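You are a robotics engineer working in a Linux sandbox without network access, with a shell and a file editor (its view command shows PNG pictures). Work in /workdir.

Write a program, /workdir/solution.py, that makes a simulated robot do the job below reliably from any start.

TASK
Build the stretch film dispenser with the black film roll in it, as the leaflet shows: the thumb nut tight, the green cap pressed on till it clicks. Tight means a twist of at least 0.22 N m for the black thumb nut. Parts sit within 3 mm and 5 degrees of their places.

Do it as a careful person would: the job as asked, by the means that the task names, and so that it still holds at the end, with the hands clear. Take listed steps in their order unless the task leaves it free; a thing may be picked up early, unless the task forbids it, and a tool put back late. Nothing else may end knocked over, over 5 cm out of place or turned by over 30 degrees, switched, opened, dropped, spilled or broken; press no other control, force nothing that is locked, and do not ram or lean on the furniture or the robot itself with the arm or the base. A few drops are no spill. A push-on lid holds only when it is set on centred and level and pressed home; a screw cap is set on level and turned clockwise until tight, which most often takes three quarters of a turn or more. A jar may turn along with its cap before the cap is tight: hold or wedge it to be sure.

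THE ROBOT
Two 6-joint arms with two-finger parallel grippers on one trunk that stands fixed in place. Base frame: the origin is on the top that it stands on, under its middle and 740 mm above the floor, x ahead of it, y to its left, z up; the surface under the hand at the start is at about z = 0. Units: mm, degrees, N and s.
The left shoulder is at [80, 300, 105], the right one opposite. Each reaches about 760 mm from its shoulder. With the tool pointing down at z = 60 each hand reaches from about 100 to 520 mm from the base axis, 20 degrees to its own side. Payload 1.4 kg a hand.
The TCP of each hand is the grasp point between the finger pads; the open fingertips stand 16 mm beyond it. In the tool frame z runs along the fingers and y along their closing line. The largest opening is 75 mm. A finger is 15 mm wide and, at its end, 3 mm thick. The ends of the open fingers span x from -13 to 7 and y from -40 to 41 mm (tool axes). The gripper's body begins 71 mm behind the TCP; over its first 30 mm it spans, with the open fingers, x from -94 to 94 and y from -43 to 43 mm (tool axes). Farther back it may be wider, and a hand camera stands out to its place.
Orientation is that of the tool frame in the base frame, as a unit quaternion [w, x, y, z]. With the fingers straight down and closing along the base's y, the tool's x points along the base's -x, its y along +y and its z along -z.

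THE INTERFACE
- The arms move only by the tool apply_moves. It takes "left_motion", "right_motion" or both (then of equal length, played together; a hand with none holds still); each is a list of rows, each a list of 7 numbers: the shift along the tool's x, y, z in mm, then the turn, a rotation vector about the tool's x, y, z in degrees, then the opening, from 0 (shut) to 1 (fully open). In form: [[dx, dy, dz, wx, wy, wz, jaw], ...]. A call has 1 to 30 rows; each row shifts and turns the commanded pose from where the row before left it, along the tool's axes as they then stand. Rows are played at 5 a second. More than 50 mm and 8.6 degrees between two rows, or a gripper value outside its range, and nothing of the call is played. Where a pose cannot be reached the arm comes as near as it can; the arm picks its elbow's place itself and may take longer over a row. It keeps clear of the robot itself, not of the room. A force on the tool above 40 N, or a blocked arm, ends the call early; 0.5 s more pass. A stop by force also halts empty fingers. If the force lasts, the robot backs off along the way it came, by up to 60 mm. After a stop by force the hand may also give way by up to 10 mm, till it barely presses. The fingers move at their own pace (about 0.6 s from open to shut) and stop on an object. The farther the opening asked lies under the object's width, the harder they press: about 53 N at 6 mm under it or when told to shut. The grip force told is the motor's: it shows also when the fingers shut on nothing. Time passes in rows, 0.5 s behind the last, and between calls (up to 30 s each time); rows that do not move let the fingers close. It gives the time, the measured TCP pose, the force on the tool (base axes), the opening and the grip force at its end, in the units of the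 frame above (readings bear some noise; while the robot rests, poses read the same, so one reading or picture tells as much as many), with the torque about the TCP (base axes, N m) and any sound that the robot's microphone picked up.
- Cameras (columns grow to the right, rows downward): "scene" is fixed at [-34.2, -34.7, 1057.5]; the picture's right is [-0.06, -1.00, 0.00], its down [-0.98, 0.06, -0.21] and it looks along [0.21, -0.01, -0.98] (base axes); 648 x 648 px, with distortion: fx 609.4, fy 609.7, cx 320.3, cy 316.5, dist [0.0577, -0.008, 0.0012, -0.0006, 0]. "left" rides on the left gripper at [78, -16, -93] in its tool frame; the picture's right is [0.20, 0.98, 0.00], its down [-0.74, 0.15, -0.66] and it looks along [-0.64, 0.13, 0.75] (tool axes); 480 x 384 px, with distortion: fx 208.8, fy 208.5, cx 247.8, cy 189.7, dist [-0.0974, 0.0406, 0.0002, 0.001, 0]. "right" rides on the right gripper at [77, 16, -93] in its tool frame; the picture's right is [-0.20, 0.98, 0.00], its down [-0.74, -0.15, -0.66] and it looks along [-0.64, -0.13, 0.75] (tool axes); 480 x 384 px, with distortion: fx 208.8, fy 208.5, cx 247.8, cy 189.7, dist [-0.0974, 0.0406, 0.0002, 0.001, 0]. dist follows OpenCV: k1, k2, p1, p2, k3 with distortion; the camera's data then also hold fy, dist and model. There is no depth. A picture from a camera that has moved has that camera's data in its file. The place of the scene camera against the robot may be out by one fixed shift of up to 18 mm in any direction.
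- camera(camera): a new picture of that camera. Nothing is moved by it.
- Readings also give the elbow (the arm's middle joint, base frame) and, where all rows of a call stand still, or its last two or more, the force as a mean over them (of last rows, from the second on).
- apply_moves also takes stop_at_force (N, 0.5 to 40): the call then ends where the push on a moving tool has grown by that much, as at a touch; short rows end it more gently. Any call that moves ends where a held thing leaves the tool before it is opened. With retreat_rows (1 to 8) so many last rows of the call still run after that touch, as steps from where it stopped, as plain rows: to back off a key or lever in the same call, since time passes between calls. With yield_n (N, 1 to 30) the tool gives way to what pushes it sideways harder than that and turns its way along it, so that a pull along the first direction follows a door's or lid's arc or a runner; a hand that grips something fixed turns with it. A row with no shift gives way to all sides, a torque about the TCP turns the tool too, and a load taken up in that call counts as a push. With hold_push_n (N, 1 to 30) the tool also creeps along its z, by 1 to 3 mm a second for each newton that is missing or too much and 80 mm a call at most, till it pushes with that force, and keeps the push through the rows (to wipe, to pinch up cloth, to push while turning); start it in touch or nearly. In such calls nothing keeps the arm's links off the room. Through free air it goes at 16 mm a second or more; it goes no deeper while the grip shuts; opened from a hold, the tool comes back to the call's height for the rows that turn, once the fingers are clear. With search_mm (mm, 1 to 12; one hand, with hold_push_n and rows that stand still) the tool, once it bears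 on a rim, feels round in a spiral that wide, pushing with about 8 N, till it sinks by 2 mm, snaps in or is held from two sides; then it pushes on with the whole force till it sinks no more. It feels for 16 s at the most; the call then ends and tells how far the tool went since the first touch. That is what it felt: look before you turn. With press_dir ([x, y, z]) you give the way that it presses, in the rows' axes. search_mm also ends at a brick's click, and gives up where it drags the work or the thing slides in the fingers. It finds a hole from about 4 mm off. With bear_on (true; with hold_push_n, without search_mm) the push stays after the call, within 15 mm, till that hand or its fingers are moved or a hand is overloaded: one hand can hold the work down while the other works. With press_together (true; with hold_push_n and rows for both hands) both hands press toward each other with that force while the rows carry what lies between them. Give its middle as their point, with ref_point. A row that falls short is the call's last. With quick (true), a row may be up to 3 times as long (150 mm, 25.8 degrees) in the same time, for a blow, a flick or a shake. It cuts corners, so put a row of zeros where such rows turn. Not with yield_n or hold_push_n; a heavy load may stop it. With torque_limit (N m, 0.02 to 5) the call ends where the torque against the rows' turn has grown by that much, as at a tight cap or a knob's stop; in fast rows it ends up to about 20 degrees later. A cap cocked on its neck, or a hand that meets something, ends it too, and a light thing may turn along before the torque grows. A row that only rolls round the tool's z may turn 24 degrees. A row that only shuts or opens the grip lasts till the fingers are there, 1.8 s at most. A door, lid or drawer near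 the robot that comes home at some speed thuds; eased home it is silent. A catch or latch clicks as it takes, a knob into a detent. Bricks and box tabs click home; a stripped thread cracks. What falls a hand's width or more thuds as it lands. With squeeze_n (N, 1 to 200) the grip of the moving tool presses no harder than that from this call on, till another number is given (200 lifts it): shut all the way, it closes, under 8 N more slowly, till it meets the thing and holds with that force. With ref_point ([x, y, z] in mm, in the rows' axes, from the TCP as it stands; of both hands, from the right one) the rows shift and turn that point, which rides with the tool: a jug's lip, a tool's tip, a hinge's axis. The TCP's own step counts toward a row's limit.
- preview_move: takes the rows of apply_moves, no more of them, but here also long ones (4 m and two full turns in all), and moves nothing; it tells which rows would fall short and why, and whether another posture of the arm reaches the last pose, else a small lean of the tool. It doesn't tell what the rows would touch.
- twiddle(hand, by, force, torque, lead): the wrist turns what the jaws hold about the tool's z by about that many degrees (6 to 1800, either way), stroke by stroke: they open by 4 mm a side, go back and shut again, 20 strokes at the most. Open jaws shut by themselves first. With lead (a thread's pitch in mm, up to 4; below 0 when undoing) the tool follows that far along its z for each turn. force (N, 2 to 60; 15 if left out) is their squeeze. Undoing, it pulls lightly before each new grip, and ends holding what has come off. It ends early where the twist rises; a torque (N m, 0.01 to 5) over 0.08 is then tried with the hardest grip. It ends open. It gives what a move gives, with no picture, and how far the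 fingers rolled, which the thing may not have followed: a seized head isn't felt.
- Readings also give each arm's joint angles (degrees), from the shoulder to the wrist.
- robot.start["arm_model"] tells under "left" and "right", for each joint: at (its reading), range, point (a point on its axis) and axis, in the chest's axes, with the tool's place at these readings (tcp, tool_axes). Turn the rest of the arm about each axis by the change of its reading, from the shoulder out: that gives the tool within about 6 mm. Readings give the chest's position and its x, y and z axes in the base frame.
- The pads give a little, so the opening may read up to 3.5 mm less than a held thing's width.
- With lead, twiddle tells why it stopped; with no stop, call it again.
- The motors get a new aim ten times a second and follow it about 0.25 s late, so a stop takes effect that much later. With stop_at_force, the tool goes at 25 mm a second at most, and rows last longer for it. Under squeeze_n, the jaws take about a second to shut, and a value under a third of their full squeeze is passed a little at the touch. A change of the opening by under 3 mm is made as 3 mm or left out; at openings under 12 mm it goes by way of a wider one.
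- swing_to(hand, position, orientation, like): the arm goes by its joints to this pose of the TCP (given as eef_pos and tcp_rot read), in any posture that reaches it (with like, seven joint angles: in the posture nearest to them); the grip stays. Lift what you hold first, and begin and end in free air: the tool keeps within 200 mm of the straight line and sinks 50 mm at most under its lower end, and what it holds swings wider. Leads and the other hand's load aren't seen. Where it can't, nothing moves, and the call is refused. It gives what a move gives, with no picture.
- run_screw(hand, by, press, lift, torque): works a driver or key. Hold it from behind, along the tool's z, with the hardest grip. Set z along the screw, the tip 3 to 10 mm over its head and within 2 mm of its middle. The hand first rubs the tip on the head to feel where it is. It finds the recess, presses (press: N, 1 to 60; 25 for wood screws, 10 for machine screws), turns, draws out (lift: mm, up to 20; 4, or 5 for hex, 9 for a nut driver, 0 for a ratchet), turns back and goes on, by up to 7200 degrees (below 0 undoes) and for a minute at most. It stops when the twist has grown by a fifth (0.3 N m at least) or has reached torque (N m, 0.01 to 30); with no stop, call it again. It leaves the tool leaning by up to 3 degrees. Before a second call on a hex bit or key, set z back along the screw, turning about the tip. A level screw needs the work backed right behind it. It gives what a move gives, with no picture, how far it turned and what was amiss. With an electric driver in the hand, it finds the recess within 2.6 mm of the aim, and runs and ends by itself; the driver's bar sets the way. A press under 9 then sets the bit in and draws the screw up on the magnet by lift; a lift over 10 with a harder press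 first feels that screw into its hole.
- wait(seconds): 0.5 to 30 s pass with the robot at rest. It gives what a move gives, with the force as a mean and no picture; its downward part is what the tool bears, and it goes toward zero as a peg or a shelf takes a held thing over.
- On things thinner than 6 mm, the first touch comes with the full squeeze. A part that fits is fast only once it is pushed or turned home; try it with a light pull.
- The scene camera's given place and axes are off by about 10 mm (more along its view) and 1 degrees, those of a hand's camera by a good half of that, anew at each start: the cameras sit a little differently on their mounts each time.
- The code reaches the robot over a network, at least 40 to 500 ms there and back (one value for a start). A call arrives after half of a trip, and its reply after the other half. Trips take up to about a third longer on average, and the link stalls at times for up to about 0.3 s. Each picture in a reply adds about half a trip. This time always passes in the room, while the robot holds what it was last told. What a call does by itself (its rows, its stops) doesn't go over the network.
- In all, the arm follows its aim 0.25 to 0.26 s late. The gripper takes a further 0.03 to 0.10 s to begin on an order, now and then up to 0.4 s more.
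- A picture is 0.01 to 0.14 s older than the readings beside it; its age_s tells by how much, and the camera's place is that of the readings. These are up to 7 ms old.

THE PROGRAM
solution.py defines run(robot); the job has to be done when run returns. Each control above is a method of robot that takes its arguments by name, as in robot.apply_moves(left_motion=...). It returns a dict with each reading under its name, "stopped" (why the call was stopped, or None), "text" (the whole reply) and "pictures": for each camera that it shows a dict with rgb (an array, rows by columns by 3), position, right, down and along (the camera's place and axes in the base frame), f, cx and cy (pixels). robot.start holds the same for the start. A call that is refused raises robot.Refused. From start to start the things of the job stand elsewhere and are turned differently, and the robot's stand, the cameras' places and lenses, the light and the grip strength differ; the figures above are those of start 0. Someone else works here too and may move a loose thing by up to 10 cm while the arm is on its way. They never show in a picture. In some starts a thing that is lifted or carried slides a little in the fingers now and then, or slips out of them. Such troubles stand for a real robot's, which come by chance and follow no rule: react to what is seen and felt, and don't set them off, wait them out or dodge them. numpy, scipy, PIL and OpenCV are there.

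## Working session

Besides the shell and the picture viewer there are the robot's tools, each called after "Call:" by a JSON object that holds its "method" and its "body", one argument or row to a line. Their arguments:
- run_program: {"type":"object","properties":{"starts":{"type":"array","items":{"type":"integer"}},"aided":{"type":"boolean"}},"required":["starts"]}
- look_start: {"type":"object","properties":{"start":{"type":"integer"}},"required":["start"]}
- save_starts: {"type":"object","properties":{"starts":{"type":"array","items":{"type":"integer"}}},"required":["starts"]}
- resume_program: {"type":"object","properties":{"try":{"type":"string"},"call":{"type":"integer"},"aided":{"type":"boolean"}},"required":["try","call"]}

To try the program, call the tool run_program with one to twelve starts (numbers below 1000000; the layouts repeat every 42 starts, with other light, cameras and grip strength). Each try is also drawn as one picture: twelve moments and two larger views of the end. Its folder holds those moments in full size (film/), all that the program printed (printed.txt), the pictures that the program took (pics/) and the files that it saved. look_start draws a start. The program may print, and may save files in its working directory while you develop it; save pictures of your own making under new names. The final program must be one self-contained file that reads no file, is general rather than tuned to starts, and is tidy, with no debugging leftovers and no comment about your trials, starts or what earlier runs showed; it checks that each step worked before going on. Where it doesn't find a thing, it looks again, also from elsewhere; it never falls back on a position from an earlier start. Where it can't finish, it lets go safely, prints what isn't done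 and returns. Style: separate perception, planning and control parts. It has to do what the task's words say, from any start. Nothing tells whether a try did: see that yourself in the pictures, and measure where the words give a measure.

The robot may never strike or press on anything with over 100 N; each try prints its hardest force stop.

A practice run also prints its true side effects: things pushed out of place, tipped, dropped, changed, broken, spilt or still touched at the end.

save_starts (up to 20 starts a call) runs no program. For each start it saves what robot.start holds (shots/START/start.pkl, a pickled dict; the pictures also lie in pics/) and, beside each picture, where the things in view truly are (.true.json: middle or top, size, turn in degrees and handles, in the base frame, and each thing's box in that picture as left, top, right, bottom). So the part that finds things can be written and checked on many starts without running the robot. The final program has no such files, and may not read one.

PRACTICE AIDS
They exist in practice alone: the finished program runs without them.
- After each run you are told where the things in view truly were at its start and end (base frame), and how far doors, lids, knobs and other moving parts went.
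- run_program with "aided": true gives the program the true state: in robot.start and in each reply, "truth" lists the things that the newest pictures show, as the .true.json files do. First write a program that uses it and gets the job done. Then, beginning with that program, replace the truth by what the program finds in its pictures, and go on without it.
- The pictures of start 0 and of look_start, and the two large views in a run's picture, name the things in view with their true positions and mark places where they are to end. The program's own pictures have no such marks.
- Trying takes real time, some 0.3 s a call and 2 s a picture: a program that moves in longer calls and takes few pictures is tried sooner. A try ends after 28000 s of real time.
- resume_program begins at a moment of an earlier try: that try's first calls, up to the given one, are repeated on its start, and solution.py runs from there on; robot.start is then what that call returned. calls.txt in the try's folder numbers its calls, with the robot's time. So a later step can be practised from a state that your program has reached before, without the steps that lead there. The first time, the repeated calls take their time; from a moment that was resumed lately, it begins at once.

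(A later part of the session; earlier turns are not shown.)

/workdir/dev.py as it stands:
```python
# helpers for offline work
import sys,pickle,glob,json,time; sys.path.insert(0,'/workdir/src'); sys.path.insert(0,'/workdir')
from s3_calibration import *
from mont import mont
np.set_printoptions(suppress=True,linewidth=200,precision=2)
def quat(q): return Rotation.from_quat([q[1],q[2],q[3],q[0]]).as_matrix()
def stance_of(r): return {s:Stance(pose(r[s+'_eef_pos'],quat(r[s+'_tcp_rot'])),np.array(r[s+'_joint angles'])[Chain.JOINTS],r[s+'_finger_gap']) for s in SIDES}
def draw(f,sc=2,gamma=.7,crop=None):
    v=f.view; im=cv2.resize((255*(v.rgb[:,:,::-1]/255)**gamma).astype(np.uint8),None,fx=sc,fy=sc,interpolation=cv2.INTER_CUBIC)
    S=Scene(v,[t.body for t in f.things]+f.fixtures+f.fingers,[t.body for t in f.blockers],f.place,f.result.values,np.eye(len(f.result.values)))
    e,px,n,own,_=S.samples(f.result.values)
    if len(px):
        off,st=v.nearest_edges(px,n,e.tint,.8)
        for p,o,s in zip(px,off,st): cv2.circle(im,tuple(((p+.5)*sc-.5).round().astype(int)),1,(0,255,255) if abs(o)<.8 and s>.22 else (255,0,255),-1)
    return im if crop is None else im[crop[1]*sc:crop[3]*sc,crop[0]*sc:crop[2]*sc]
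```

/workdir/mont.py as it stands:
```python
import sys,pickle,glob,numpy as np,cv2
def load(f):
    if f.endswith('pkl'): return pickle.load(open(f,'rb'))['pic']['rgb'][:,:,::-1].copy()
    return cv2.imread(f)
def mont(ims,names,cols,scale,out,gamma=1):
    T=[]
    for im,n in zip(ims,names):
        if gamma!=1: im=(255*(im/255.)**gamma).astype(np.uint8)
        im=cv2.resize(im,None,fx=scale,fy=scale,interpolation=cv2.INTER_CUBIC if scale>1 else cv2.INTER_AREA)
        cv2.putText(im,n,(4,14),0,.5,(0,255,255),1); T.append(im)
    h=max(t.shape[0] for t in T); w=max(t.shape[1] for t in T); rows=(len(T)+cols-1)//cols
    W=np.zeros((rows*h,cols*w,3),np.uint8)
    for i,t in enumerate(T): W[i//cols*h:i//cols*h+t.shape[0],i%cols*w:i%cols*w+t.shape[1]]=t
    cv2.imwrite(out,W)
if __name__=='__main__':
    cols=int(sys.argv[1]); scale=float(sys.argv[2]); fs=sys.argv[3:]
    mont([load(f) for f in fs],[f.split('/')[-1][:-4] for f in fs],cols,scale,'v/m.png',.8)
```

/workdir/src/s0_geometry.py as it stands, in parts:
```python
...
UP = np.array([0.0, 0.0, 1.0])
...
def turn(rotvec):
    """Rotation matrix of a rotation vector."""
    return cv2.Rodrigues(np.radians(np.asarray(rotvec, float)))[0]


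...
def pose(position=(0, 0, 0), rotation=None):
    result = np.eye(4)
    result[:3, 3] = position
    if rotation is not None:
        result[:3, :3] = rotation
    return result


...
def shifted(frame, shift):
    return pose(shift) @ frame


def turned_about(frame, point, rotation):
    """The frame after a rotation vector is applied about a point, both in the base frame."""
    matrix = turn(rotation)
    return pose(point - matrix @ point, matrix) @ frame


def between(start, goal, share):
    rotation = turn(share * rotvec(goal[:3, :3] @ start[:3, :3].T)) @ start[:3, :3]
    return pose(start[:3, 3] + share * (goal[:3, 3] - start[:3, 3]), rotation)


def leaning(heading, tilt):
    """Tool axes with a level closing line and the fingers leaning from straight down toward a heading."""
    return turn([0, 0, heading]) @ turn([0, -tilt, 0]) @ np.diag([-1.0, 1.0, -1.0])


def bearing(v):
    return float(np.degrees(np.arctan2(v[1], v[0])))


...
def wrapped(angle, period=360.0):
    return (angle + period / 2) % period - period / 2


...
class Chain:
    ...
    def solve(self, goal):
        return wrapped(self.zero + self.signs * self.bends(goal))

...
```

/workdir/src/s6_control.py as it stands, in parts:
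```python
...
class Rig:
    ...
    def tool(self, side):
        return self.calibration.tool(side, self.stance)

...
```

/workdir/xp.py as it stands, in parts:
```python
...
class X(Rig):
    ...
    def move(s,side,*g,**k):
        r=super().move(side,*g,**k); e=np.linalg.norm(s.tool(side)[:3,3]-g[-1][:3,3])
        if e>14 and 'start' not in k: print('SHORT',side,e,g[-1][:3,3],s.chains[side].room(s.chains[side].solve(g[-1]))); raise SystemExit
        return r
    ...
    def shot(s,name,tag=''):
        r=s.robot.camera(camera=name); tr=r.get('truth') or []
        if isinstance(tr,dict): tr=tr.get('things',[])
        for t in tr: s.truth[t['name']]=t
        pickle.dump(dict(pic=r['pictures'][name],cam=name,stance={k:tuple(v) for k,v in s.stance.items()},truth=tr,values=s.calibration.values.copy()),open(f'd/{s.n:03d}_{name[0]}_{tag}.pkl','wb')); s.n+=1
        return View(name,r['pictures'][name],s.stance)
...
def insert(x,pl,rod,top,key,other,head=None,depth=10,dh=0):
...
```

```bash
cd /workdir; cat >> src/s0_geometry.py <<'E'

    def radial(self, point):
        """The heading from the arm's foot toward a point."""
        return bearing(np.asarray(point)[:2] - self.foot[:2])

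    def swept(self, start, goal, share):
        """A pose on the way from start to goal that swings about the arm's foot."""
        swing = wrapped(self.radial(goal[:3, 3]) - self.radial(start[:3, 3]))
        halfway = between(start, turned_about(goal, self.foot, -swing * UP), share)
        return turned_about(halfway, self.foot, share * swing * UP)

    def eased(self, frame, room=4.0):
        """The pose, leaned outward as far as the wrist needs it to be."""
        across = turn(self.radial(frame[:3, 3]) * UP)[:, 1]
        for _ in range(4):
            excess = self.solve(frame)[3] - self.limits[3, 1] + room
            if excess > 0.2:
                frame = turned_about(frame, frame[:3, 3], -min(excess, 20) * across)
        return frame
E
cat > solution.py <<'E'
import sys; sys.path.insert(0,'/workdir')
from xp import *
ST=[(-5,250,240,0),(25,330,240,-22),(48,300,240,22),(72,215,240,-10),(35,170,240,0)]
def run(robot):
    x=X(robot); pickle.dump({k:v for k,v in robot.start.items() if k!='text'},open('start.pkl','wb'))
    def sweep(k,g):
        T=x.tool(k); c=x.chains[k]; x.move(k,*[c.eased(c.swept(T,g,s)) for s in np.linspace(0,1,6)[1:]],start=T)
    def station(k,b,r,z,dh):
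        c=x.chains[k]; sg=1 if k=='right' else -1
        return c.eased(pose(c.foot+r*turn(sg*b*UP)[:,0]+z*UP,leaning(sg*(b+dh),10)))
    for k in SIDES:
        T=x.tool(k); x.move(k,shifted(T,40*UP),x.chains[k].eased(pose((*T[:2,3],240),leaning(0,10))),start=T); sweep(k,station(k,-20,200,260,0))
    x.shot('scene','sv')
    for k in SIDES:
        for st in ST:
            g=station(k,*st); sweep(k,g); x.shot(k,'sv')
        sweep(k,station(k,-20,200,260,0))
E
```

```text
(no output)
```

Call:
{"method": "run_program", "body": {
  "starts": [0,1,2,3,6,7,12,21,26,33,37,38],
  "aided": true
}}

```text
start 0: the program ran to its end; ended at 37 s after 27 calls; force stops 0; side effects: none; picture: runs/030_start0/film.png
truly, at the start (base frame, mm): cork brake disc middle [169.0, -22.0, 5.0], turned 90.0 degrees; yellow core plug middle [457.0, 14.0, 14.0], turned 161.0 degrees; black film roll middle [224.0, 171.0, 53.0], turned 63.0 degrees; red core plug middle [495.0, -272.0, 18.0], turned -116.0 degrees; white guide roller middle [388.0, -245.0, 69.0], turned -90.0 degrees; bridge bar middle [334.0, -193.0, 23.0], turned -91.0 degrees; brass collar middle [68.0, -56.0, 6.0], turned 101.0 degrees; black thumb nut middle [195.0, 4.0, 11.0], turned -48.0 degrees; green end cap middle [389.0, 57.0, 9.0], turned 179.0 degrees; amber shade middle [395.0, 290.0, 43.0], turned 90.0 degrees; amber shade middle [445.0, 370.0, 43.0], turned 90.0 degrees; amber shade middle [345.0, 370.0, 43.0], turned 90.0 degrees; silver knob middle [280.0, 300.0, 9.0], turned 90.0 degrees; silver knob middle [260.0, 370.0, 9.0], turned 90.0 degrees; brass sleeve middle [435.0, 485.0, 15.0], turned 90.0 degrees; brass sleeve middle [435.0, 570.0, 15.0], turned 90.0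 degrees
truly, at the end (base frame, mm): cork brake disc middle [169.0, -22.0, 5.0], turned 90.0 degrees; yellow core plug middle [457.0, 14.0, 14.0], turned 161.0 degrees; black film roll middle [224.0, 171.0, 53.0], turned 63.0 degrees; red core plug middle [495.0, -272.0, 18.0], turned -116.0 degrees; white guide roller middle [388.0, -245.0, 69.0], turned -90.0 degrees; bridge bar middle [334.0, -193.0, 23.0], turned -91.0 degrees; brass collar middle [68.0, -56.0, 6.0], turned 101.0 degrees; black thumb nut middle [195.0, 4.0, 11.0], turned -48.0 degrees; green end cap middle [389.0, 57.0, 9.0], turned 179.0 degrees; amber shade middle [345.0, 370.0, 43.0], turned 90.0 degrees; silver knob middle [260.0, 370.0, 9.0], turned 90.0 degrees; silver knob middle [280.0, 300.0, 9.0], turned 90.0 degrees; amber shade middle [395.0, 290.0, 43.0], turned 90.0 degrees; amber shade middle [445.0, 370.0, 43.0], turned 90.0 degrees; table lamp base middle [310.0, 570.0, 41.0], turned -90.0 degrees; brass sleeve middle [435.0, 485.0, 15.0], turned 90.0 degrees
      >> left ['left hand out of reach, approached as far as the arm can: row 2 (row 2: joint 4 at its end (1 is at the shoulder); short by 14.0 mm and 0.0 degrees)']

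start 1: the program ran to its end; ended at 45 s after 27 calls; force stops 0; side effects: none; picture: runs/030_start1/film.png
truly, at the start (base frame, mm): cork brake disc middle [183.0, 132.0, 5.0], turned 87.0 degrees; yellow core plug middle [347.0, 196.0, 14.0], turned -79.0 degrees; black film roll middle [517.0, 200.0, 53.0], turned 72.0 degrees; red core plug middle [456.0, -17.0, 18.0], turned -104.0 degrees; white guide roller middle [388.0, -245.0, 69.0], turned -90.0 degrees; bridge bar middle [330.0, -200.0, 23.0], turned -90.0 degrees; brass collar middle [194.0, -245.0, 6.0], turned -108.0 degrees; black thumb nut middle [82.0, -42.0, 10.0], turned 72.0 degrees; green end cap middle [161.0, 54.0, 9.0], turned -151.0 degrees; amber shade middle [395.0, 290.0, 43.0], turned 90.0 degrees; amber shade middle [445.0, 370.0, 43.0], turned 90.0 degrees; amber shade middle [345.0, 370.0, 43.0], turned 90.0 degrees; silver knob middle [280.0, 300.0, 9.0], turned 90.0 degrees; silver knob middle [260.0, 370.0, 9.0], turned 90.0 degrees; brass sleeve middle [435.0, 485.0, 15.0], turned 90.0 degrees; brass sleeve middle [435.0, 570.0, 15.0], turned 90.0 degrees
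truly, at the end (base frame, mm): cork brake disc middle [183.0, 132.0, 5.0], turned 87.0 degrees; yellow core plug middle [347.0, 196.0, 14.0], turned -79.0 degrees; black film roll middle [517.0, 200.0, 53.0], turned 72.0 degrees; red core plug middle [456.0, -17.0, 18.0], turned -104.0 degrees; white guide roller middle [388.0, -245.0, 69.0], turned -90.0 degrees; bridge bar middle [330.0, -200.0, 23.0], turned -90.0 degrees; brass collar middle [194.0, -245.0, 6.0], turned -108.0 degrees; black thumb nut middle [82.0, -42.0, 10.0], turned 72.0 degrees; green end cap middle [161.0, 54.0, 9.0], turned -151.0 degrees; amber shade middle [345.0, 370.0, 43.0], turned 90.0 degrees; silver knob middle [260.0, 370.0, 9.0], turned 90.0 degrees; silver knob middle [280.0, 300.0, 9.0], turned 90.0 degrees; amber shade middle [395.0, 290.0, 43.0], turned 90.0 degrees; amber shade middle [445.0, 370.0, 43.0], turned 90.0 degrees; table lamp base middle [310.0, 570.0, 41.0], turned -90.0 degrees; brass sleeve middle [435.0, 485.0, 15.0], turned 90.0 degrees
      >> left ['left hand out of reach, approached as far as the arm can: row 2 (row 2: joint 4 at its end (1 is at the shoulder); short by 18.0 mm and 0.0 degrees)']

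start 2: the program ran to its end; ended at 36 s after 27 calls; force stops 0; side effects: none; picture: runs/030_start2/film.png
truly, at the start (base frame, mm): cork brake disc middle [362.0, 82.0, 5.0], turned -49.0 degrees; yellow core plug middle [135.0, 61.0, 14.0], turned 146.0 degrees; black film roll middle [420.0, -38.0, 53.0], turned 73.0 degrees; red core plug middle [485.0, -395.0, 18.0], turned 70.0 degrees; white guide roller middle [388.0, -345.0, 69.0], turned -90.0 degrees; bridge bar middle [330.0, -300.0, 23.0], turned -90.0 degrees; brass collar middle [500.0, -168.0, 6.0], turned -102.0 degrees; black thumb nut middle [432.0, -206.0, 10.0], turned 137.0 degrees; green end cap middle [158.0, -135.0, 9.0], turned 45.0 degrees; amber shade middle [445.0, 270.0, 43.0], turned 90.0 degrees; amber shade middle [345.0, 270.0, 43.0], turned 90.0 degrees; amber shade middle [395.0, 190.0, 43.0], turned 90.0 degrees; brass sleeve middle [435.0, 385.0, 15.0], turned 90.0 degrees; silver knob middle [280.0, 200.0, 9.0], turned 90.0 degrees; dispenser base middle [305.0, -85.0, 98.0], turned -90.0 degrees; brass sleeve middle [435.0, 470.0, 15.0], turned 90.0 degrees
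truly, at the end (base frame, mm): cork brake disc middle [362.0, 82.0, 5.0], turned -49.0 degrees; yellow core plug middle [135.0, 61.0, 14.0], turned 146.0 degrees; black film roll middle [420.0, -38.0, 53.0], turned 73.0 degrees; red core plug middle [485.0, -395.0, 18.0], turned 70.0 degrees; white guide roller middle [388.0, -345.0, 69.0], turned -90.0 degrees; bridge bar middle [330.0, -300.0, 23.0], turned -90.0 degrees; brass collar middle [500.0, -168.0, 6.0], turned -102.0 degrees; black thumb nut middle [432.0, -206.0, 10.0], turned 137.0 degrees; green end cap middle [158.0, -135.0, 9.0], turned 45.0 degrees; amber shade middle [345.0, 270.0, 43.0], turned 90.0 degrees; table lamp base middle [310.0, 470.0, 41.0], turned -90.0 degrees; silver knob middle [260.0, 270.0, 9.0], turned 90.0 degrees; silver knob middle [280.0, 200.0, 9.0], turned 90.0 degrees; brass sleeve middle [435.0, 385.0, 15.0], turned 90.0 degrees; amber shade middle [445.0, 270.0, 43.0], turned 90.0 degrees; amber shade middle [395.0, 190.0, 43.0], turned 90.0 degrees
      >> left ['left hand out of reach, approached as far as the arm can: row 2 (row 2: joint 4 at its end (1 is at the shoulder); short by 7.0 mm and 0.0 degrees)']
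      >> right ['right hand out of reach, approached as far as the arm can: row 2 (row 2: joint 4 at its end (1 is at the shoulder); short by 14.0 mm and 0.0 degrees)']

start 3: the program ran to its end; ended at 35 s after 27 calls; force stops 0; side effects: none; picture: runs/030_start3/film.png
truly, at the start (base frame, mm): cork brake disc middle [317.0, 259.0, 5.0], turned -52.0 degrees; yellow core plug middle [129.0, 116.0, 14.0], turned -8.0 degrees; black film roll middle [461.0, 161.0, 53.0], turned -67.0 degrees; red core plug middle [456.0, -15.0, 18.0], turned 126.0 degrees; white guide roller middle [388.0, -195.0, 69.0], turned -90.0 degrees; bridge bar middle [330.0, -148.0, 23.0], turned -90.0 degrees; brass collar middle [252.0, -278.0, 6.0], turned 23.0 degrees; black thumb nut middle [442.0, -278.0, 10.0], turned 37.0 degrees; green end cap middle [486.0, -120.0, 9.0], turned 162.0 degrees; amber shade middle [395.0, 340.0, 43.0], turned 90.0 degrees; amber shade middle [445.0, 420.0, 43.0], turned 90.0 degrees; amber shade middle [345.0, 420.0, 43.0], turned 90.0 degrees; silver knob middle [280.0, 350.0, 9.0], turned 90.0 degrees; silver knob middle [260.0, 420.0, 9.0], turned 90.0 degrees; brass sleeve middle [435.0, 535.0, 15.0], turned 90.0 degrees; dispenser base middle [305.0, 65.0, 98.0], turned -90.0 degrees
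truly, at the end (base frame, mm): cork brake disc middle [317.0, 259.0, 5.0], turned -52.0 degrees; yellow core plug middle [129.0, 116.0, 14.0], turned -8.0 degrees; black film roll middle [461.0, 161.0, 53.0], turned -67.0 degrees; red core plug middle [456.0, -15.0, 18.0], turned 126.0 degrees; white guide roller middle [388.0, -195.0, 69.0], turned -90.0 degrees; bridge bar middle [330.0, -148.0, 23.0], turned -90.0 degrees; brass collar middle [252.0, -278.0, 6.0], turned 23.0 degrees; black thumb nut middle [442.0, -278.0, 10.0], turned 37.0 degrees; green end cap middle [486.0, -120.0, 9.0], turned 162.0 degrees; amber shade middle [345.0, 420.0, 43.0], turned 90.0 degrees; silver knob middle [280.0, 350.0, 9.0], turned 90.0 degrees; silver knob middle [260.0, 420.0, 9.0], turned 90.0 degrees; amber shade middle [395.0, 340.0, 43.0], turned 90.0 degrees; amber shade middle [445.0, 420.0, 43.0], turned 90.0 degrees; blue plug middle [367.0, -545.0, 7.0], turned -90.0 degrees; brass sleeve middle [435.0, 535.0, 15.0], turned 90.0 degrees
      >> right ['right hand out of reach, approached as far as the arm can: row 2 (row 2: joint 4 at its end (1 is at the shoulder); short by 15.0 mm and 0.0 degrees)']

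start 6: the program ran to its end; ended at 39 s after 27 calls; force stops 0; side effects: none; picture: runs/030_start6/film.png
truly, at the start (base frame, mm): cork brake disc middle [186.0, -132.0, 5.0], turned 145.0 degrees; yellow core plug middle [407.0, 132.0, 14.0], turned -66.0 degrees; black film roll middle [472.0, -35.0, 53.0], turned 63.0 degrees; red core plug middle [445.0, -153.0, 18.0], turned -52.0 degrees; white guide roller middle [388.0, -296.0, 69.0], turned -90.0 degrees; bridge bar middle [330.0, -250.0, 23.0], turned -90.0 degrees; brass collar middle [401.0, -30.0, 6.0], turned -174.0 degrees; black thumb nut middle [269.0, -298.0, 18.0], turned 165.0 degrees; green end cap middle [519.0, -309.0, 9.0], turned 64.0 degrees; amber shade middle [445.0, 320.0, 43.0], turned 90.0 degrees; amber shade middle [395.0, 240.0, 43.0], turned 90.0 degrees; amber shade middle [345.0, 320.0, 43.0], turned 90.0 degrees; silver knob middle [280.0, 250.0, 9.0], turned 90.0 degrees; silver knob middle [260.0, 320.0, 9.0], turned 90.0 degrees; brass sleeve middle [435.0, 435.0, 15.0], turned 90.0 degrees; brass sleeve middle [435.0, 520.0, 15.0], turned 90.0 degrees
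truly, at the end (base frame, mm): cork brake disc middle [186.0, -132.0, 5.0], turned 145.0 degrees; yellow core plug middle [407.0, 132.0, 14.0], turned -66.0 degrees; black film roll middle [472.0, -35.0, 53.0], turned 63.0 degrees; red core plug middle [445.0, -153.0, 18.0], turned -52.0 degrees; white guide roller middle [388.0, -295.0, 69.0], turned -90.0 degrees; bridge bar middle [330.0, -250.0, 23.0], turned -90.0 degrees; brass collar middle [401.0, -30.0, 6.0], turned -174.0 degrees; black thumb nut middle [269.0, -298.0, 18.0], turned 165.0 degrees; green end cap middle [519.0, -309.0, 9.0], turned 64.0 degrees; amber shade middle [345.0, 320.0, 43.0], turned 90.0 degrees; silver knob middle [260.0, 320.0, 9.0], turned 90.0 degrees; silver knob middle [280.0, 250.0, 9.0], turned 90.0 degrees; table lamp base middle [310.0, 520.0, 41.0], turned -90.0 degrees; amber shade middle [395.0, 240.0, 43.0], turned 90.0 degrees; amber shade middle [445.0, 320.0, 43.0], turned 90.0 degrees; brass sleeve middle [435.0, 435.0, 15.0], turned 90.0 degrees
      >> left ['left hand out of reach, approached as far as the arm can: row 2 (row 2: joint 4 at its end (1 is at the shoulder); short by 6.0 mm and 0.0 degrees)']
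      >> right ['right hand out of reach, approached as far as the arm can: row 2 (row 2: joint 4 at its end (1 is at the shoulder); short by 14.0 mm and 0.0 degrees)']

start 7: the program ran to its end; ended at 35 s after 27 calls; force stops 0; side effects: none; picture: runs/030_start7/film.png
truly, at the start (base frame, mm): cork brake disc middle [168.0, 104.0, 5.0], turned 44.0 degrees; yellow core plug middle [415.0, 208.0, 14.0], turned 111.0 degrees; black film roll middle [501.0, 188.0, 53.0], turned -170.0 degrees; red core plug middle [112.0, -11.0, 18.0], turned -8.0 degrees; white guide roller middle [388.0, -245.0, 69.0], turned -90.0 degrees; bridge bar middle [328.0, -195.0, 23.0], turned -84.0 degrees; brass collar middle [430.0, -4.0, 6.0], turned 93.0 degrees; black thumb nut middle [294.0, -359.0, 10.0], turned -161.0 degrees; green end cap middle [199.0, -118.0, 9.0], turned -137.0 degrees; amber shade middle [395.0, 290.0, 43.0], turned 90.0 degrees; amber shade middle [445.0, 370.0, 43.0], turned 90.0 degrees; amber shade middle [345.0, 370.0, 43.0], turned 90.0 degrees; silver knob middle [280.0, 300.0, 9.0], turned 90.0 degrees; silver knob middle [260.0, 370.0, 9.0], turned 90.0 degrees; brass sleeve middle [435.0, 485.0, 15.0], turned 90.0 degrees; brass sleeve middle [435.0, 570.0, 15.0], turned 90.0 degrees
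truly, at the end (base frame, mm): cork brake disc middle [168.0, 104.0, 5.0], turned 44.0 degrees; yellow core plug middle [415.0, 208.0, 14.0], turned 111.0 degrees; black film roll middle [501.0, 188.0, 53.0], turned -170.0 degrees; red core plug middle [112.0, -11.0, 18.0], turned -8.0 degrees; white guide roller middle [388.0, -245.0, 69.0], turned -90.0 degrees; bridge bar middle [328.0, -195.0, 23.0], turned -84.0 degrees; brass collar middle [430.0, -4.0, 6.0], turned 93.0 degrees; black thumb nut middle [294.0, -359.0, 10.0], turned -161.0 degrees; green end cap middle [199.0, -118.0, 9.0], turned -137.0 degrees; amber shade middle [345.0, 370.0, 43.0], turned 90.0 degrees; silver knob middle [260.0, 370.0, 9.0], turned 90.0 degrees; silver knob middle [280.0, 300.0, 9.0], turned 90.0 degrees; amber shade middle [395.0, 290.0, 43.0], turned 90.0 degrees; amber shade middle [445.0, 370.0, 43.0], turned 90.0 degrees; table lamp base middle [310.0, 570.0, 41.0], turned -90.0 degrees; brass sleeve middle [435.0, 485.0, 15.0], turned 90.0 degrees

start 12: the program ran to its end; ended at 38 s after 27 calls; force stops 0; side effects: none; picture: runs/030_start12/film.png
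truly, at the start (base frame, mm): cork brake disc middle [406.0, 129.0, 5.0], turned -94.0 degrees; yellow core plug middle [196.0, 136.0, 14.0], turned -173.0 degrees; black film roll middle [508.0, 153.0, 53.0], turned 37.0 degrees; red core plug middle [161.0, 44.0, 18.0], turned 27.0 degrees; white guide roller middle [388.0, -245.0, 69.0], turned -90.0 degrees; bridge bar middle [330.0, -200.0, 23.0], turned -90.0 degrees; brass collar middle [284.0, -358.0, 6.0], turned -177.0 degrees; black thumb nut middle [485.0, -79.0, 10.0], turned -170.0 degrees; green end cap middle [303.0, -311.0, 9.0], turned -178.0 degrees; amber shade middle [395.0, 290.0, 43.0], turned 90.0 degrees; amber shade middle [445.0, 370.0, 43.0], turned 90.0 degrees; amber shade middle [345.0, 370.0, 43.0], turned 90.0 degrees; silver knob middle [280.0, 300.0, 9.0], turned 90.0 degrees; silver knob middle [260.0, 370.0, 9.0], turned 90.0 degrees; brass sleeve middle [435.0, 485.0, 15.0], turned 90.0 degrees; brass sleeve middle [435.0, 570.0, 15.0], turned 90.0 degrees
truly, at the end (base frame, mm): cork brake disc middle [406.0, 129.0, 5.0], turned -94.0 degrees; yellow core plug middle [196.0, 136.0, 14.0], turned -173.0 degrees; black film roll middle [508.0, 153.0, 53.0], turned 37.0 degrees; red core plug middle [161.0, 44.0, 18.0], turned 27.0 degrees; white guide roller middle [388.0, -245.0, 69.0], turned -90.0 degrees; bridge bar middle [330.0, -200.0, 23.0], turned -90.0 degrees; brass collar middle [284.0, -358.0, 6.0], turned -177.0 degrees; black thumb nut middle [485.0, -79.0, 10.0], turned -170.0 degrees; green end cap middle [303.0, -311.0, 9.0], turned -178.0 degrees; amber shade middle [345.0, 370.0, 43.0], turned 90.0 degrees; silver knob middle [260.0, 370.0, 9.0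], turned 90.0 degrees; silver knob middle [280.0, 300.0, 9.0], turned 90.0 degrees; amber shade middle [395.0, 290.0, 43.0], turned 90.0 degrees; amber shade middle [445.0, 370.0, 43.0], turned 90.0 degrees; table lamp base middle [310.0, 570.0, 41.0], turned -90.0 degrees; brass sleeve middle [435.0, 485.0, 15.0], turned 90.0 degrees
      >> left ['left hand out of reach, approached as far as the arm can: row 2 (row 2: joint 4 at its end (1 is at the shoulder); short by 14.0 mm and 0.0 degrees)']

start 21: the program ran to its end; ended at 35 s after 27 calls; force stops 0; side effects: none; picture: runs/030_start21/film.png
truly, at the start (base frame, mm): cork brake disc middle [352.0, 291.0, 5.0], turned 124.0 degrees; yellow core plug middle [145.0, 185.0, 14.0], turned 2.0 degrees; black film roll middle [468.0, 164.0, 53.0], turned -36.0 degrees; red core plug middle [477.0, 8.0, 18.0], turned 171.0 degrees; white guide roller middle [388.0, -145.0, 69.0], turned -90.0 degrees; bridge bar middle [330.0, -100.0, 23.0], turned -90.0 degrees; brass collar middle [288.0, -29.0, 14.0], turned 179.0 degrees; black thumb nut middle [118.0, -75.0, 10.0], turned 85.0 degrees; green end cap middle [266.0, -284.0, 9.0], turned -145.0 degrees; amber shade middle [395.0, 390.0, 43.0], turned 90.0 degrees; silver knob middle [280.0, 400.0, 9.0], turned 90.0 degrees; amber shade middle [445.0, 470.0, 43.0], turned 90.0 degrees; amber shade middle [345.0, 470.0, 43.0], turned 90.0 degrees; dispenser base middle [305.0, 115.0, 98.0], turned -90.0 degrees; blue plug middle [367.0, -495.0, 7.0], turned -90.0 degrees; silver knob middle [260.0, 470.0, 9.0], turned 90.0 degrees
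truly, at the end (base frame, mm): cork brake disc middle [352.0, 291.0, 5.0], turned 124.0 degrees; yellow core plug middle [145.0, 185.0, 14.0], turned 2.0 degrees; black film roll middle [468.0, 164.0, 53.0], turned -36.0 degrees; red core plug middle [477.0, 8.0, 18.0], turned 171.0 degrees; white guide roller middle [388.0, -145.0, 69.0], turned -90.0 degrees; bridge bar middle [330.0, -100.0, 23.0], turned -90.0 degrees; brass collar middle [288.0, -29.0, 14.0], turned 179.0 degrees; black thumb nut middle [118.0, -75.0, 10.0], turned 85.0 degrees; green end cap middle [266.0, -284.0, 9.0], turned -145.0 degrees; silver knob middle [280.0, 400.0, 9.0], turned 90.0 degrees; amber shade middle [345.0, 470.0, 43.0], turned 90.0 degrees; amber shade middle [395.0, 390.0, 43.0], turned 90.0 degrees; silver knob middle [260.0, 470.0, 9.0], turned 90.0 degrees; blue plug middle [367.0, -495.0, 7.0], turned -90.0 degrees; amber shade middle [445.0, 470.0, 43.0], turned 90.0 degrees; dispenser base middle [305.0, 115.0, 98.0], turned -90.0 degrees
      >> left ['left hand out of reach, approached as far as the arm can: row 2 (row 2: joint 4 at its end (1 is at the shoulder); short by 7.0 mm and 0.0 degrees)']
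      >> right ['right hand out of reach, approached as far as the arm can: row 2 (row 2: joint 4 at its end (1 is at the shoulder); short by 18.0 mm and 0.0 degrees)']

start 26: the program ran to its end; ended at 41 s after 27 calls; force stops 0; side effects: none; picture: runs/030_start26/film.png
truly, at the start (base frame, mm): cork brake disc middle [120.0, 128.0, 5.0], turned -143.0 degrees; yellow core plug middle [428.0, 75.0, 14.0], turned 29.0 degrees; black film roll middle [149.0, -1.0, 53.0], turned 99.0 degrees; red core plug middle [434.0, -11.0, 18.0], turned 86.0 degrees; white guide roller middle [388.0, -245.0, 69.0], turned -90.0 degrees; bridge bar middle [330.0, -200.0, 23.0], turned -90.0 degrees; brass collar middle [269.0, -111.0, 10.0], turned 7.0 degrees; black thumb nut middle [369.0, -329.0, 10.0], turned -38.0 degrees; green end cap middle [188.0, -119.0, 9.0], turned 0.0 degrees; amber shade middle [395.0, 290.0, 43.0], turned 90.0 degrees; amber shade middle [445.0, 370.0, 43.0], turned 90.0 degrees; amber shade middle [345.0, 370.0, 43.0], turned 90.0 degrees; silver knob middle [280.0, 300.0, 9.0], turned 90.0 degrees; silver knob middle [260.0, 370.0, 9.0], turned 90.0 degrees; brass sleeve middle [435.0, 485.0, 15.0], turned 90.0 degrees; brass sleeve middle [435.0, 570.0, 15.0], turned 90.0 degrees
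truly, at the end (base frame, mm): cork brake disc middle [120.0, 128.0, 5.0], turned -143.0 degrees; yellow core plug middle [428.0, 75.0, 14.0], turned 29.0 degrees; black film roll middle [149.0, -1.0, 53.0], turned 99.0 degrees; red core plug middle [434.0, -11.0, 18.0], turned 86.0 degrees; white guide roller middle [388.0, -245.0, 69.0], turned -90.0 degrees; bridge bar middle [330.0, -200.0, 23.0], turned -90.0 degrees; brass collar middle [269.0, -111.0, 10.0], turned 7.0 degrees; black thumb nut middle [369.0, -329.0, 10.0], turned -38.0 degrees; green end cap middle [188.0, -119.0, 9.0], turned 0.0 degrees; amber shade middle [345.0, 370.0, 43.0], turned 90.0 degrees; silver knob middle [260.0, 370.0, 9.0], turned 90.0 degrees; silver knob middle [280.0, 300.0, 9.0], turned 90.0 degrees; amber shade middle [395.0, 290.0, 43.0], turned 90.0 degrees; amber shade middle [445.0, 370.0, 43.0], turned 90.0 degrees; table lamp base middle [310.0, 570.0, 41.0], turned -90.0 degrees; brass sleeve middle [435.0, 485.0, 15.0], turned 90.0 degrees
      >> left ['left hand out of reach, approached as far as the arm can: row 2 (row 2: joint 4 at its end (1 is at the shoulder); short by 12.0 mm and 0.0 degrees)']

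start 33: the program ran to its end; ended at 43 s after 27 calls; force stops 0; side effects: none; picture: runs/030_start33/film.png
truly, at the start (base frame, mm): cork brake disc middle [156.0, 26.0, 5.0], turned -178.0 degrees; yellow core plug middle [222.0, 155.0, 14.0], turned -166.0 degrees; black film roll middle [441.0, 105.0, 53.0], turned -149.0 degrees; red core plug middle [481.0, 5.0, 18.0], turned 77.0 degrees; white guide roller middle [388.0, -295.0, 69.0], turned -88.0 degrees; bridge bar middle [330.0, -250.0, 23.0], turned -90.0 degrees; brass collar middle [266.0, -332.0, 11.0], turned -26.0 degrees; black thumb nut middle [499.0, -243.0, 10.0], turned -82.0 degrees; green end cap middle [488.0, -60.0, 9.0], turned -91.0 degrees; amber shade middle [445.0, 320.0, 43.0], turned 90.0 degrees; amber shade middle [395.0, 240.0, 43.0], turned 90.0 degrees; amber shade middle [345.0, 320.0, 43.0], turned 90.0 degrees; silver knob middle [280.0, 250.0, 9.0], turned 90.0 degrees; silver knob middle [260.0, 320.0, 9.0], turned 90.0 degrees; brass sleeve middle [435.0, 435.0, 15.0], turned 90.0 degrees; brass sleeve middle [435.0, 520.0, 15.0], turned 90.0 degrees
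truly, at the end (base frame, mm): cork brake disc middle [156.0, 26.0, 5.0], turned -178.0 degrees; yellow core plug middle [222.0, 155.0, 14.0], turned -166.0 degrees; black film roll middle [441.0, 105.0, 53.0], turned -149.0 degrees; red core plug middle [481.0, 5.0, 18.0], turned 77.0 degrees; white guide roller middle [388.0, -295.0, 69.0], turned -88.0 degrees; bridge bar middle [330.0, -250.0, 23.0], turned -90.0 degrees; brass collar middle [266.0, -332.0, 11.0], turned -26.0 degrees; black thumb nut middle [499.0, -243.0, 10.0], turned -82.0 degrees; green end cap middle [488.0, -60.0, 9.0], turned -91.0 degrees; amber shade middle [345.0, 320.0, 43.0], turned 90.0 degrees; silver knob middle [260.0, 320.0, 9.0], turned 90.0 degrees; silver knob middle [280.0, 250.0, 9.0], turned 90.0 degrees; amber shade middle [395.0, 240.0, 43.0], turned 90.0 degrees; table lamp base middle [310.0, 520.0, 41.0], turned -90.0 degrees; amber shade middle [445.0, 320.0, 43.0], turned 90.0 degrees; brass sleeve middle [435.0, 435.0, 15.0], turned 90.0 degrees
      >> right ['right hand out of reach, approached as far as the arm can: row 2 (row 2: joint 4 at its end (1 is at the shoulder); short by 15.0 mm and 0.0 degrees)']

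start 37: the program ran to its end; ended at 37 s after 27 calls; force stops 0; side effects: none; picture: runs/030_start37/film.png
truly, at the start (base frame, mm): cork brake disc middle [486.0, -96.0, 5.0], turned 88.0 degrees; yellow core plug middle [296.0, 201.0, 14.0], turned -16.0 degrees; black film roll middle [444.0, 210.0, 53.0], turned -165.0 degrees; red core plug middle [140.0, 107.0, 18.0], turned 110.0 degrees; white guide roller middle [388.0, -245.0, 69.0], turned -90.0 degrees; bridge bar middle [330.0, -200.0, 23.0], turned -90.0 degrees; brass collar middle [513.0, -333.0, 6.0], turned -112.0 degrees; black thumb nut middle [272.0, -239.0, 18.0], turned -28.0 degrees; green end cap middle [308.0, -310.0, 9.0], turned -165.0 degrees; amber shade middle [395.0, 290.0, 43.0], turned 90.0 degrees; amber shade middle [445.0, 370.0, 43.0], turned 90.0 degrees; amber shade middle [345.0, 370.0, 43.0], turned 90.0 degrees; silver knob middle [280.0, 300.0, 9.0], turned 90.0 degrees; brass sleeve middle [435.0, 485.0, 15.0], turned 90.0 degrees; brass sleeve middle [435.0, 570.0, 15.0], turned 90.0 degrees; table lamp base middle [310.0, 570.0, 41.0], turned -90.0 degrees
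truly, at the end (base frame, mm): cork brake disc middle [486.0, -96.0, 5.0], turned 88.0 degrees; yellow core plug middle [296.0, 201.0, 14.0], turned -16.0 degrees; black film roll middle [444.0, 210.0, 53.0], turned -165.0 degrees; red core plug middle [140.0, 107.0, 18.0], turned 110.0 degrees; white guide roller middle [388.0, -245.0, 69.0], turned -90.0 degrees; bridge bar middle [330.0, -200.0, 23.0], turned -90.0 degrees; brass collar middle [513.0, -333.0, 6.0], turned -112.0 degrees; black thumb nut middle [272.0, -239.0, 18.0], turned -28.0 degrees; green end cap middle [308.0, -310.0, 9.0], turned -165.0 degrees; amber shade middle [345.0, 370.0, 43.0], turned 90.0 degrees; silver knob middle [260.0, 370.0, 9.0], turned 90.0 degrees; silver knob middle [280.0, 300.0, 9.0], turned 90.0 degrees; amber shade middle [395.0, 290.0, 43.0], turned 90.0 degrees; amber shade middle [445.0, 370.0, 43.0], turned 90.0 degrees; table lamp base middle [310.0, 570.0, 41.0], turned -90.0 degrees; brass sleeve middle [435.0, 485.0, 15.0], turned 90.0 degrees
      >> left ['left hand out of reach, approached as far as the arm can: row 2 (row 2: joint 4 at its end (1 is at the shoulder); short by 15.0 mm and 0.0 degrees)']

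start 38: the program ran to its end; ended at 37 s after 27 calls; force stops 0; side effects: none; picture: runs/030_start38/film.png
truly, at the start (base frame, mm): cork brake disc middle [466.0, 206.0, 5.0], turned 161.0 degrees; yellow core plug middle [66.0, 125.0, 14.0], turned -68.0 degrees; black film roll middle [302.0, 252.0, 53.0], turned -159.0 degrees; red core plug middle [98.0, -93.0, 18.0], turned 46.0 degrees; white guide roller middle [338.0, -195.0, 69.0], turned -90.0 degrees; bridge bar middle [275.0, -148.0, 23.0], turned -86.0 degrees; brass collar middle [142.0, 45.0, 6.0], turned 62.0 degrees; black thumb nut middle [386.0, -2.0, 10.0], turned 161.0 degrees; green end cap middle [146.0, -193.0, 9.0], turned -114.0 degrees; amber shade middle [345.0, 340.0, 43.0], turned 90.0 degrees; amber shade middle [395.0, 420.0, 43.0], turned 90.0 degrees; amber shade middle [295.0, 420.0, 43.0], turned 90.0 degrees; silver knob middle [230.0, 350.0, 9.0], turned 90.0 degrees; spares carton middle [620.0, -375.0, 55.0], turned 93.0 degrees; silver knob middle [210.0, 420.0, 9.0], turned 90.0 degrees; brass sleeve middle [385.0, 535.0, 15.0], turned 90.0 degrees
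truly, at the end (base frame, mm): cork brake disc middle [466.0, 206.0, 5.0], turned 161.0 degrees; yellow core plug middle [66.0, 125.0, 14.0], turned -68.0 degrees; black film roll middle [302.0, 252.0, 53.0], turned -159.0 degrees; red core plug middle [98.0, -93.0, 18.0], turned 46.0 degrees; white guide roller middle [338.0, -195.0, 69.0], turned -90.0 degrees; bridge bar middle [275.0, -148.0, 23.0], turned -86.0 degrees; brass collar middle [142.0, 45.0, 6.0], turned 62.0 degrees; black thumb nut middle [386.0, -2.0, 10.0], turned 161.0 degrees; green end cap middle [146.0, -193.0, 9.0], turned -114.0 degrees; amber shade middle [295.0, 420.0, 43.0], turned 90.0 degrees; amber shade middle [345.0, 340.0, 43.0], turned 90.0 degrees; silver knob middle [230.0, 350.0, 9.0], turned 90.0 degrees; silver knob middle [210.0, 420.0, 9.0], turned 90.0 degrees; amber shade middle [395.0, 420.0, 43.0], turned 90.0 degrees; blue plug middle [317.0, -545.0, 7.0], turned -90.0 degrees; brass sleeve middle [385.0, 535.0, 15.0], turned 90.0 degrees
      >> left ['left hand out of reach, approached as far as the arm can: row 2 (row 2: joint 4 at its end (1 is at the shoulder); short by 7.0 mm and 0.0 degrees)']
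      >> right ['right hand out of reach, approached as far as the arm can: row 2 (row 2: joint 4 at its end (1 is at the shoulder); short by 16.0 mm and 0.0 degrees)']
```

```bash
cd /workdir; python3 mont.py 4 .8 runs/030_start33/d/00[1-9]*.pkl runs/030_start33/d/010*.pkl; python3 - <<'E'
import cv2
from mont import *
a=cv2.imread('v/m.png'); s=cv2.resize(load('runs/030_start33/d/000_s_sv.pkl'),(307,307)); a[-307:,800:1107]=s; cv2.imwrite('v/m.png',a)
E
```

```text
(no output)
```

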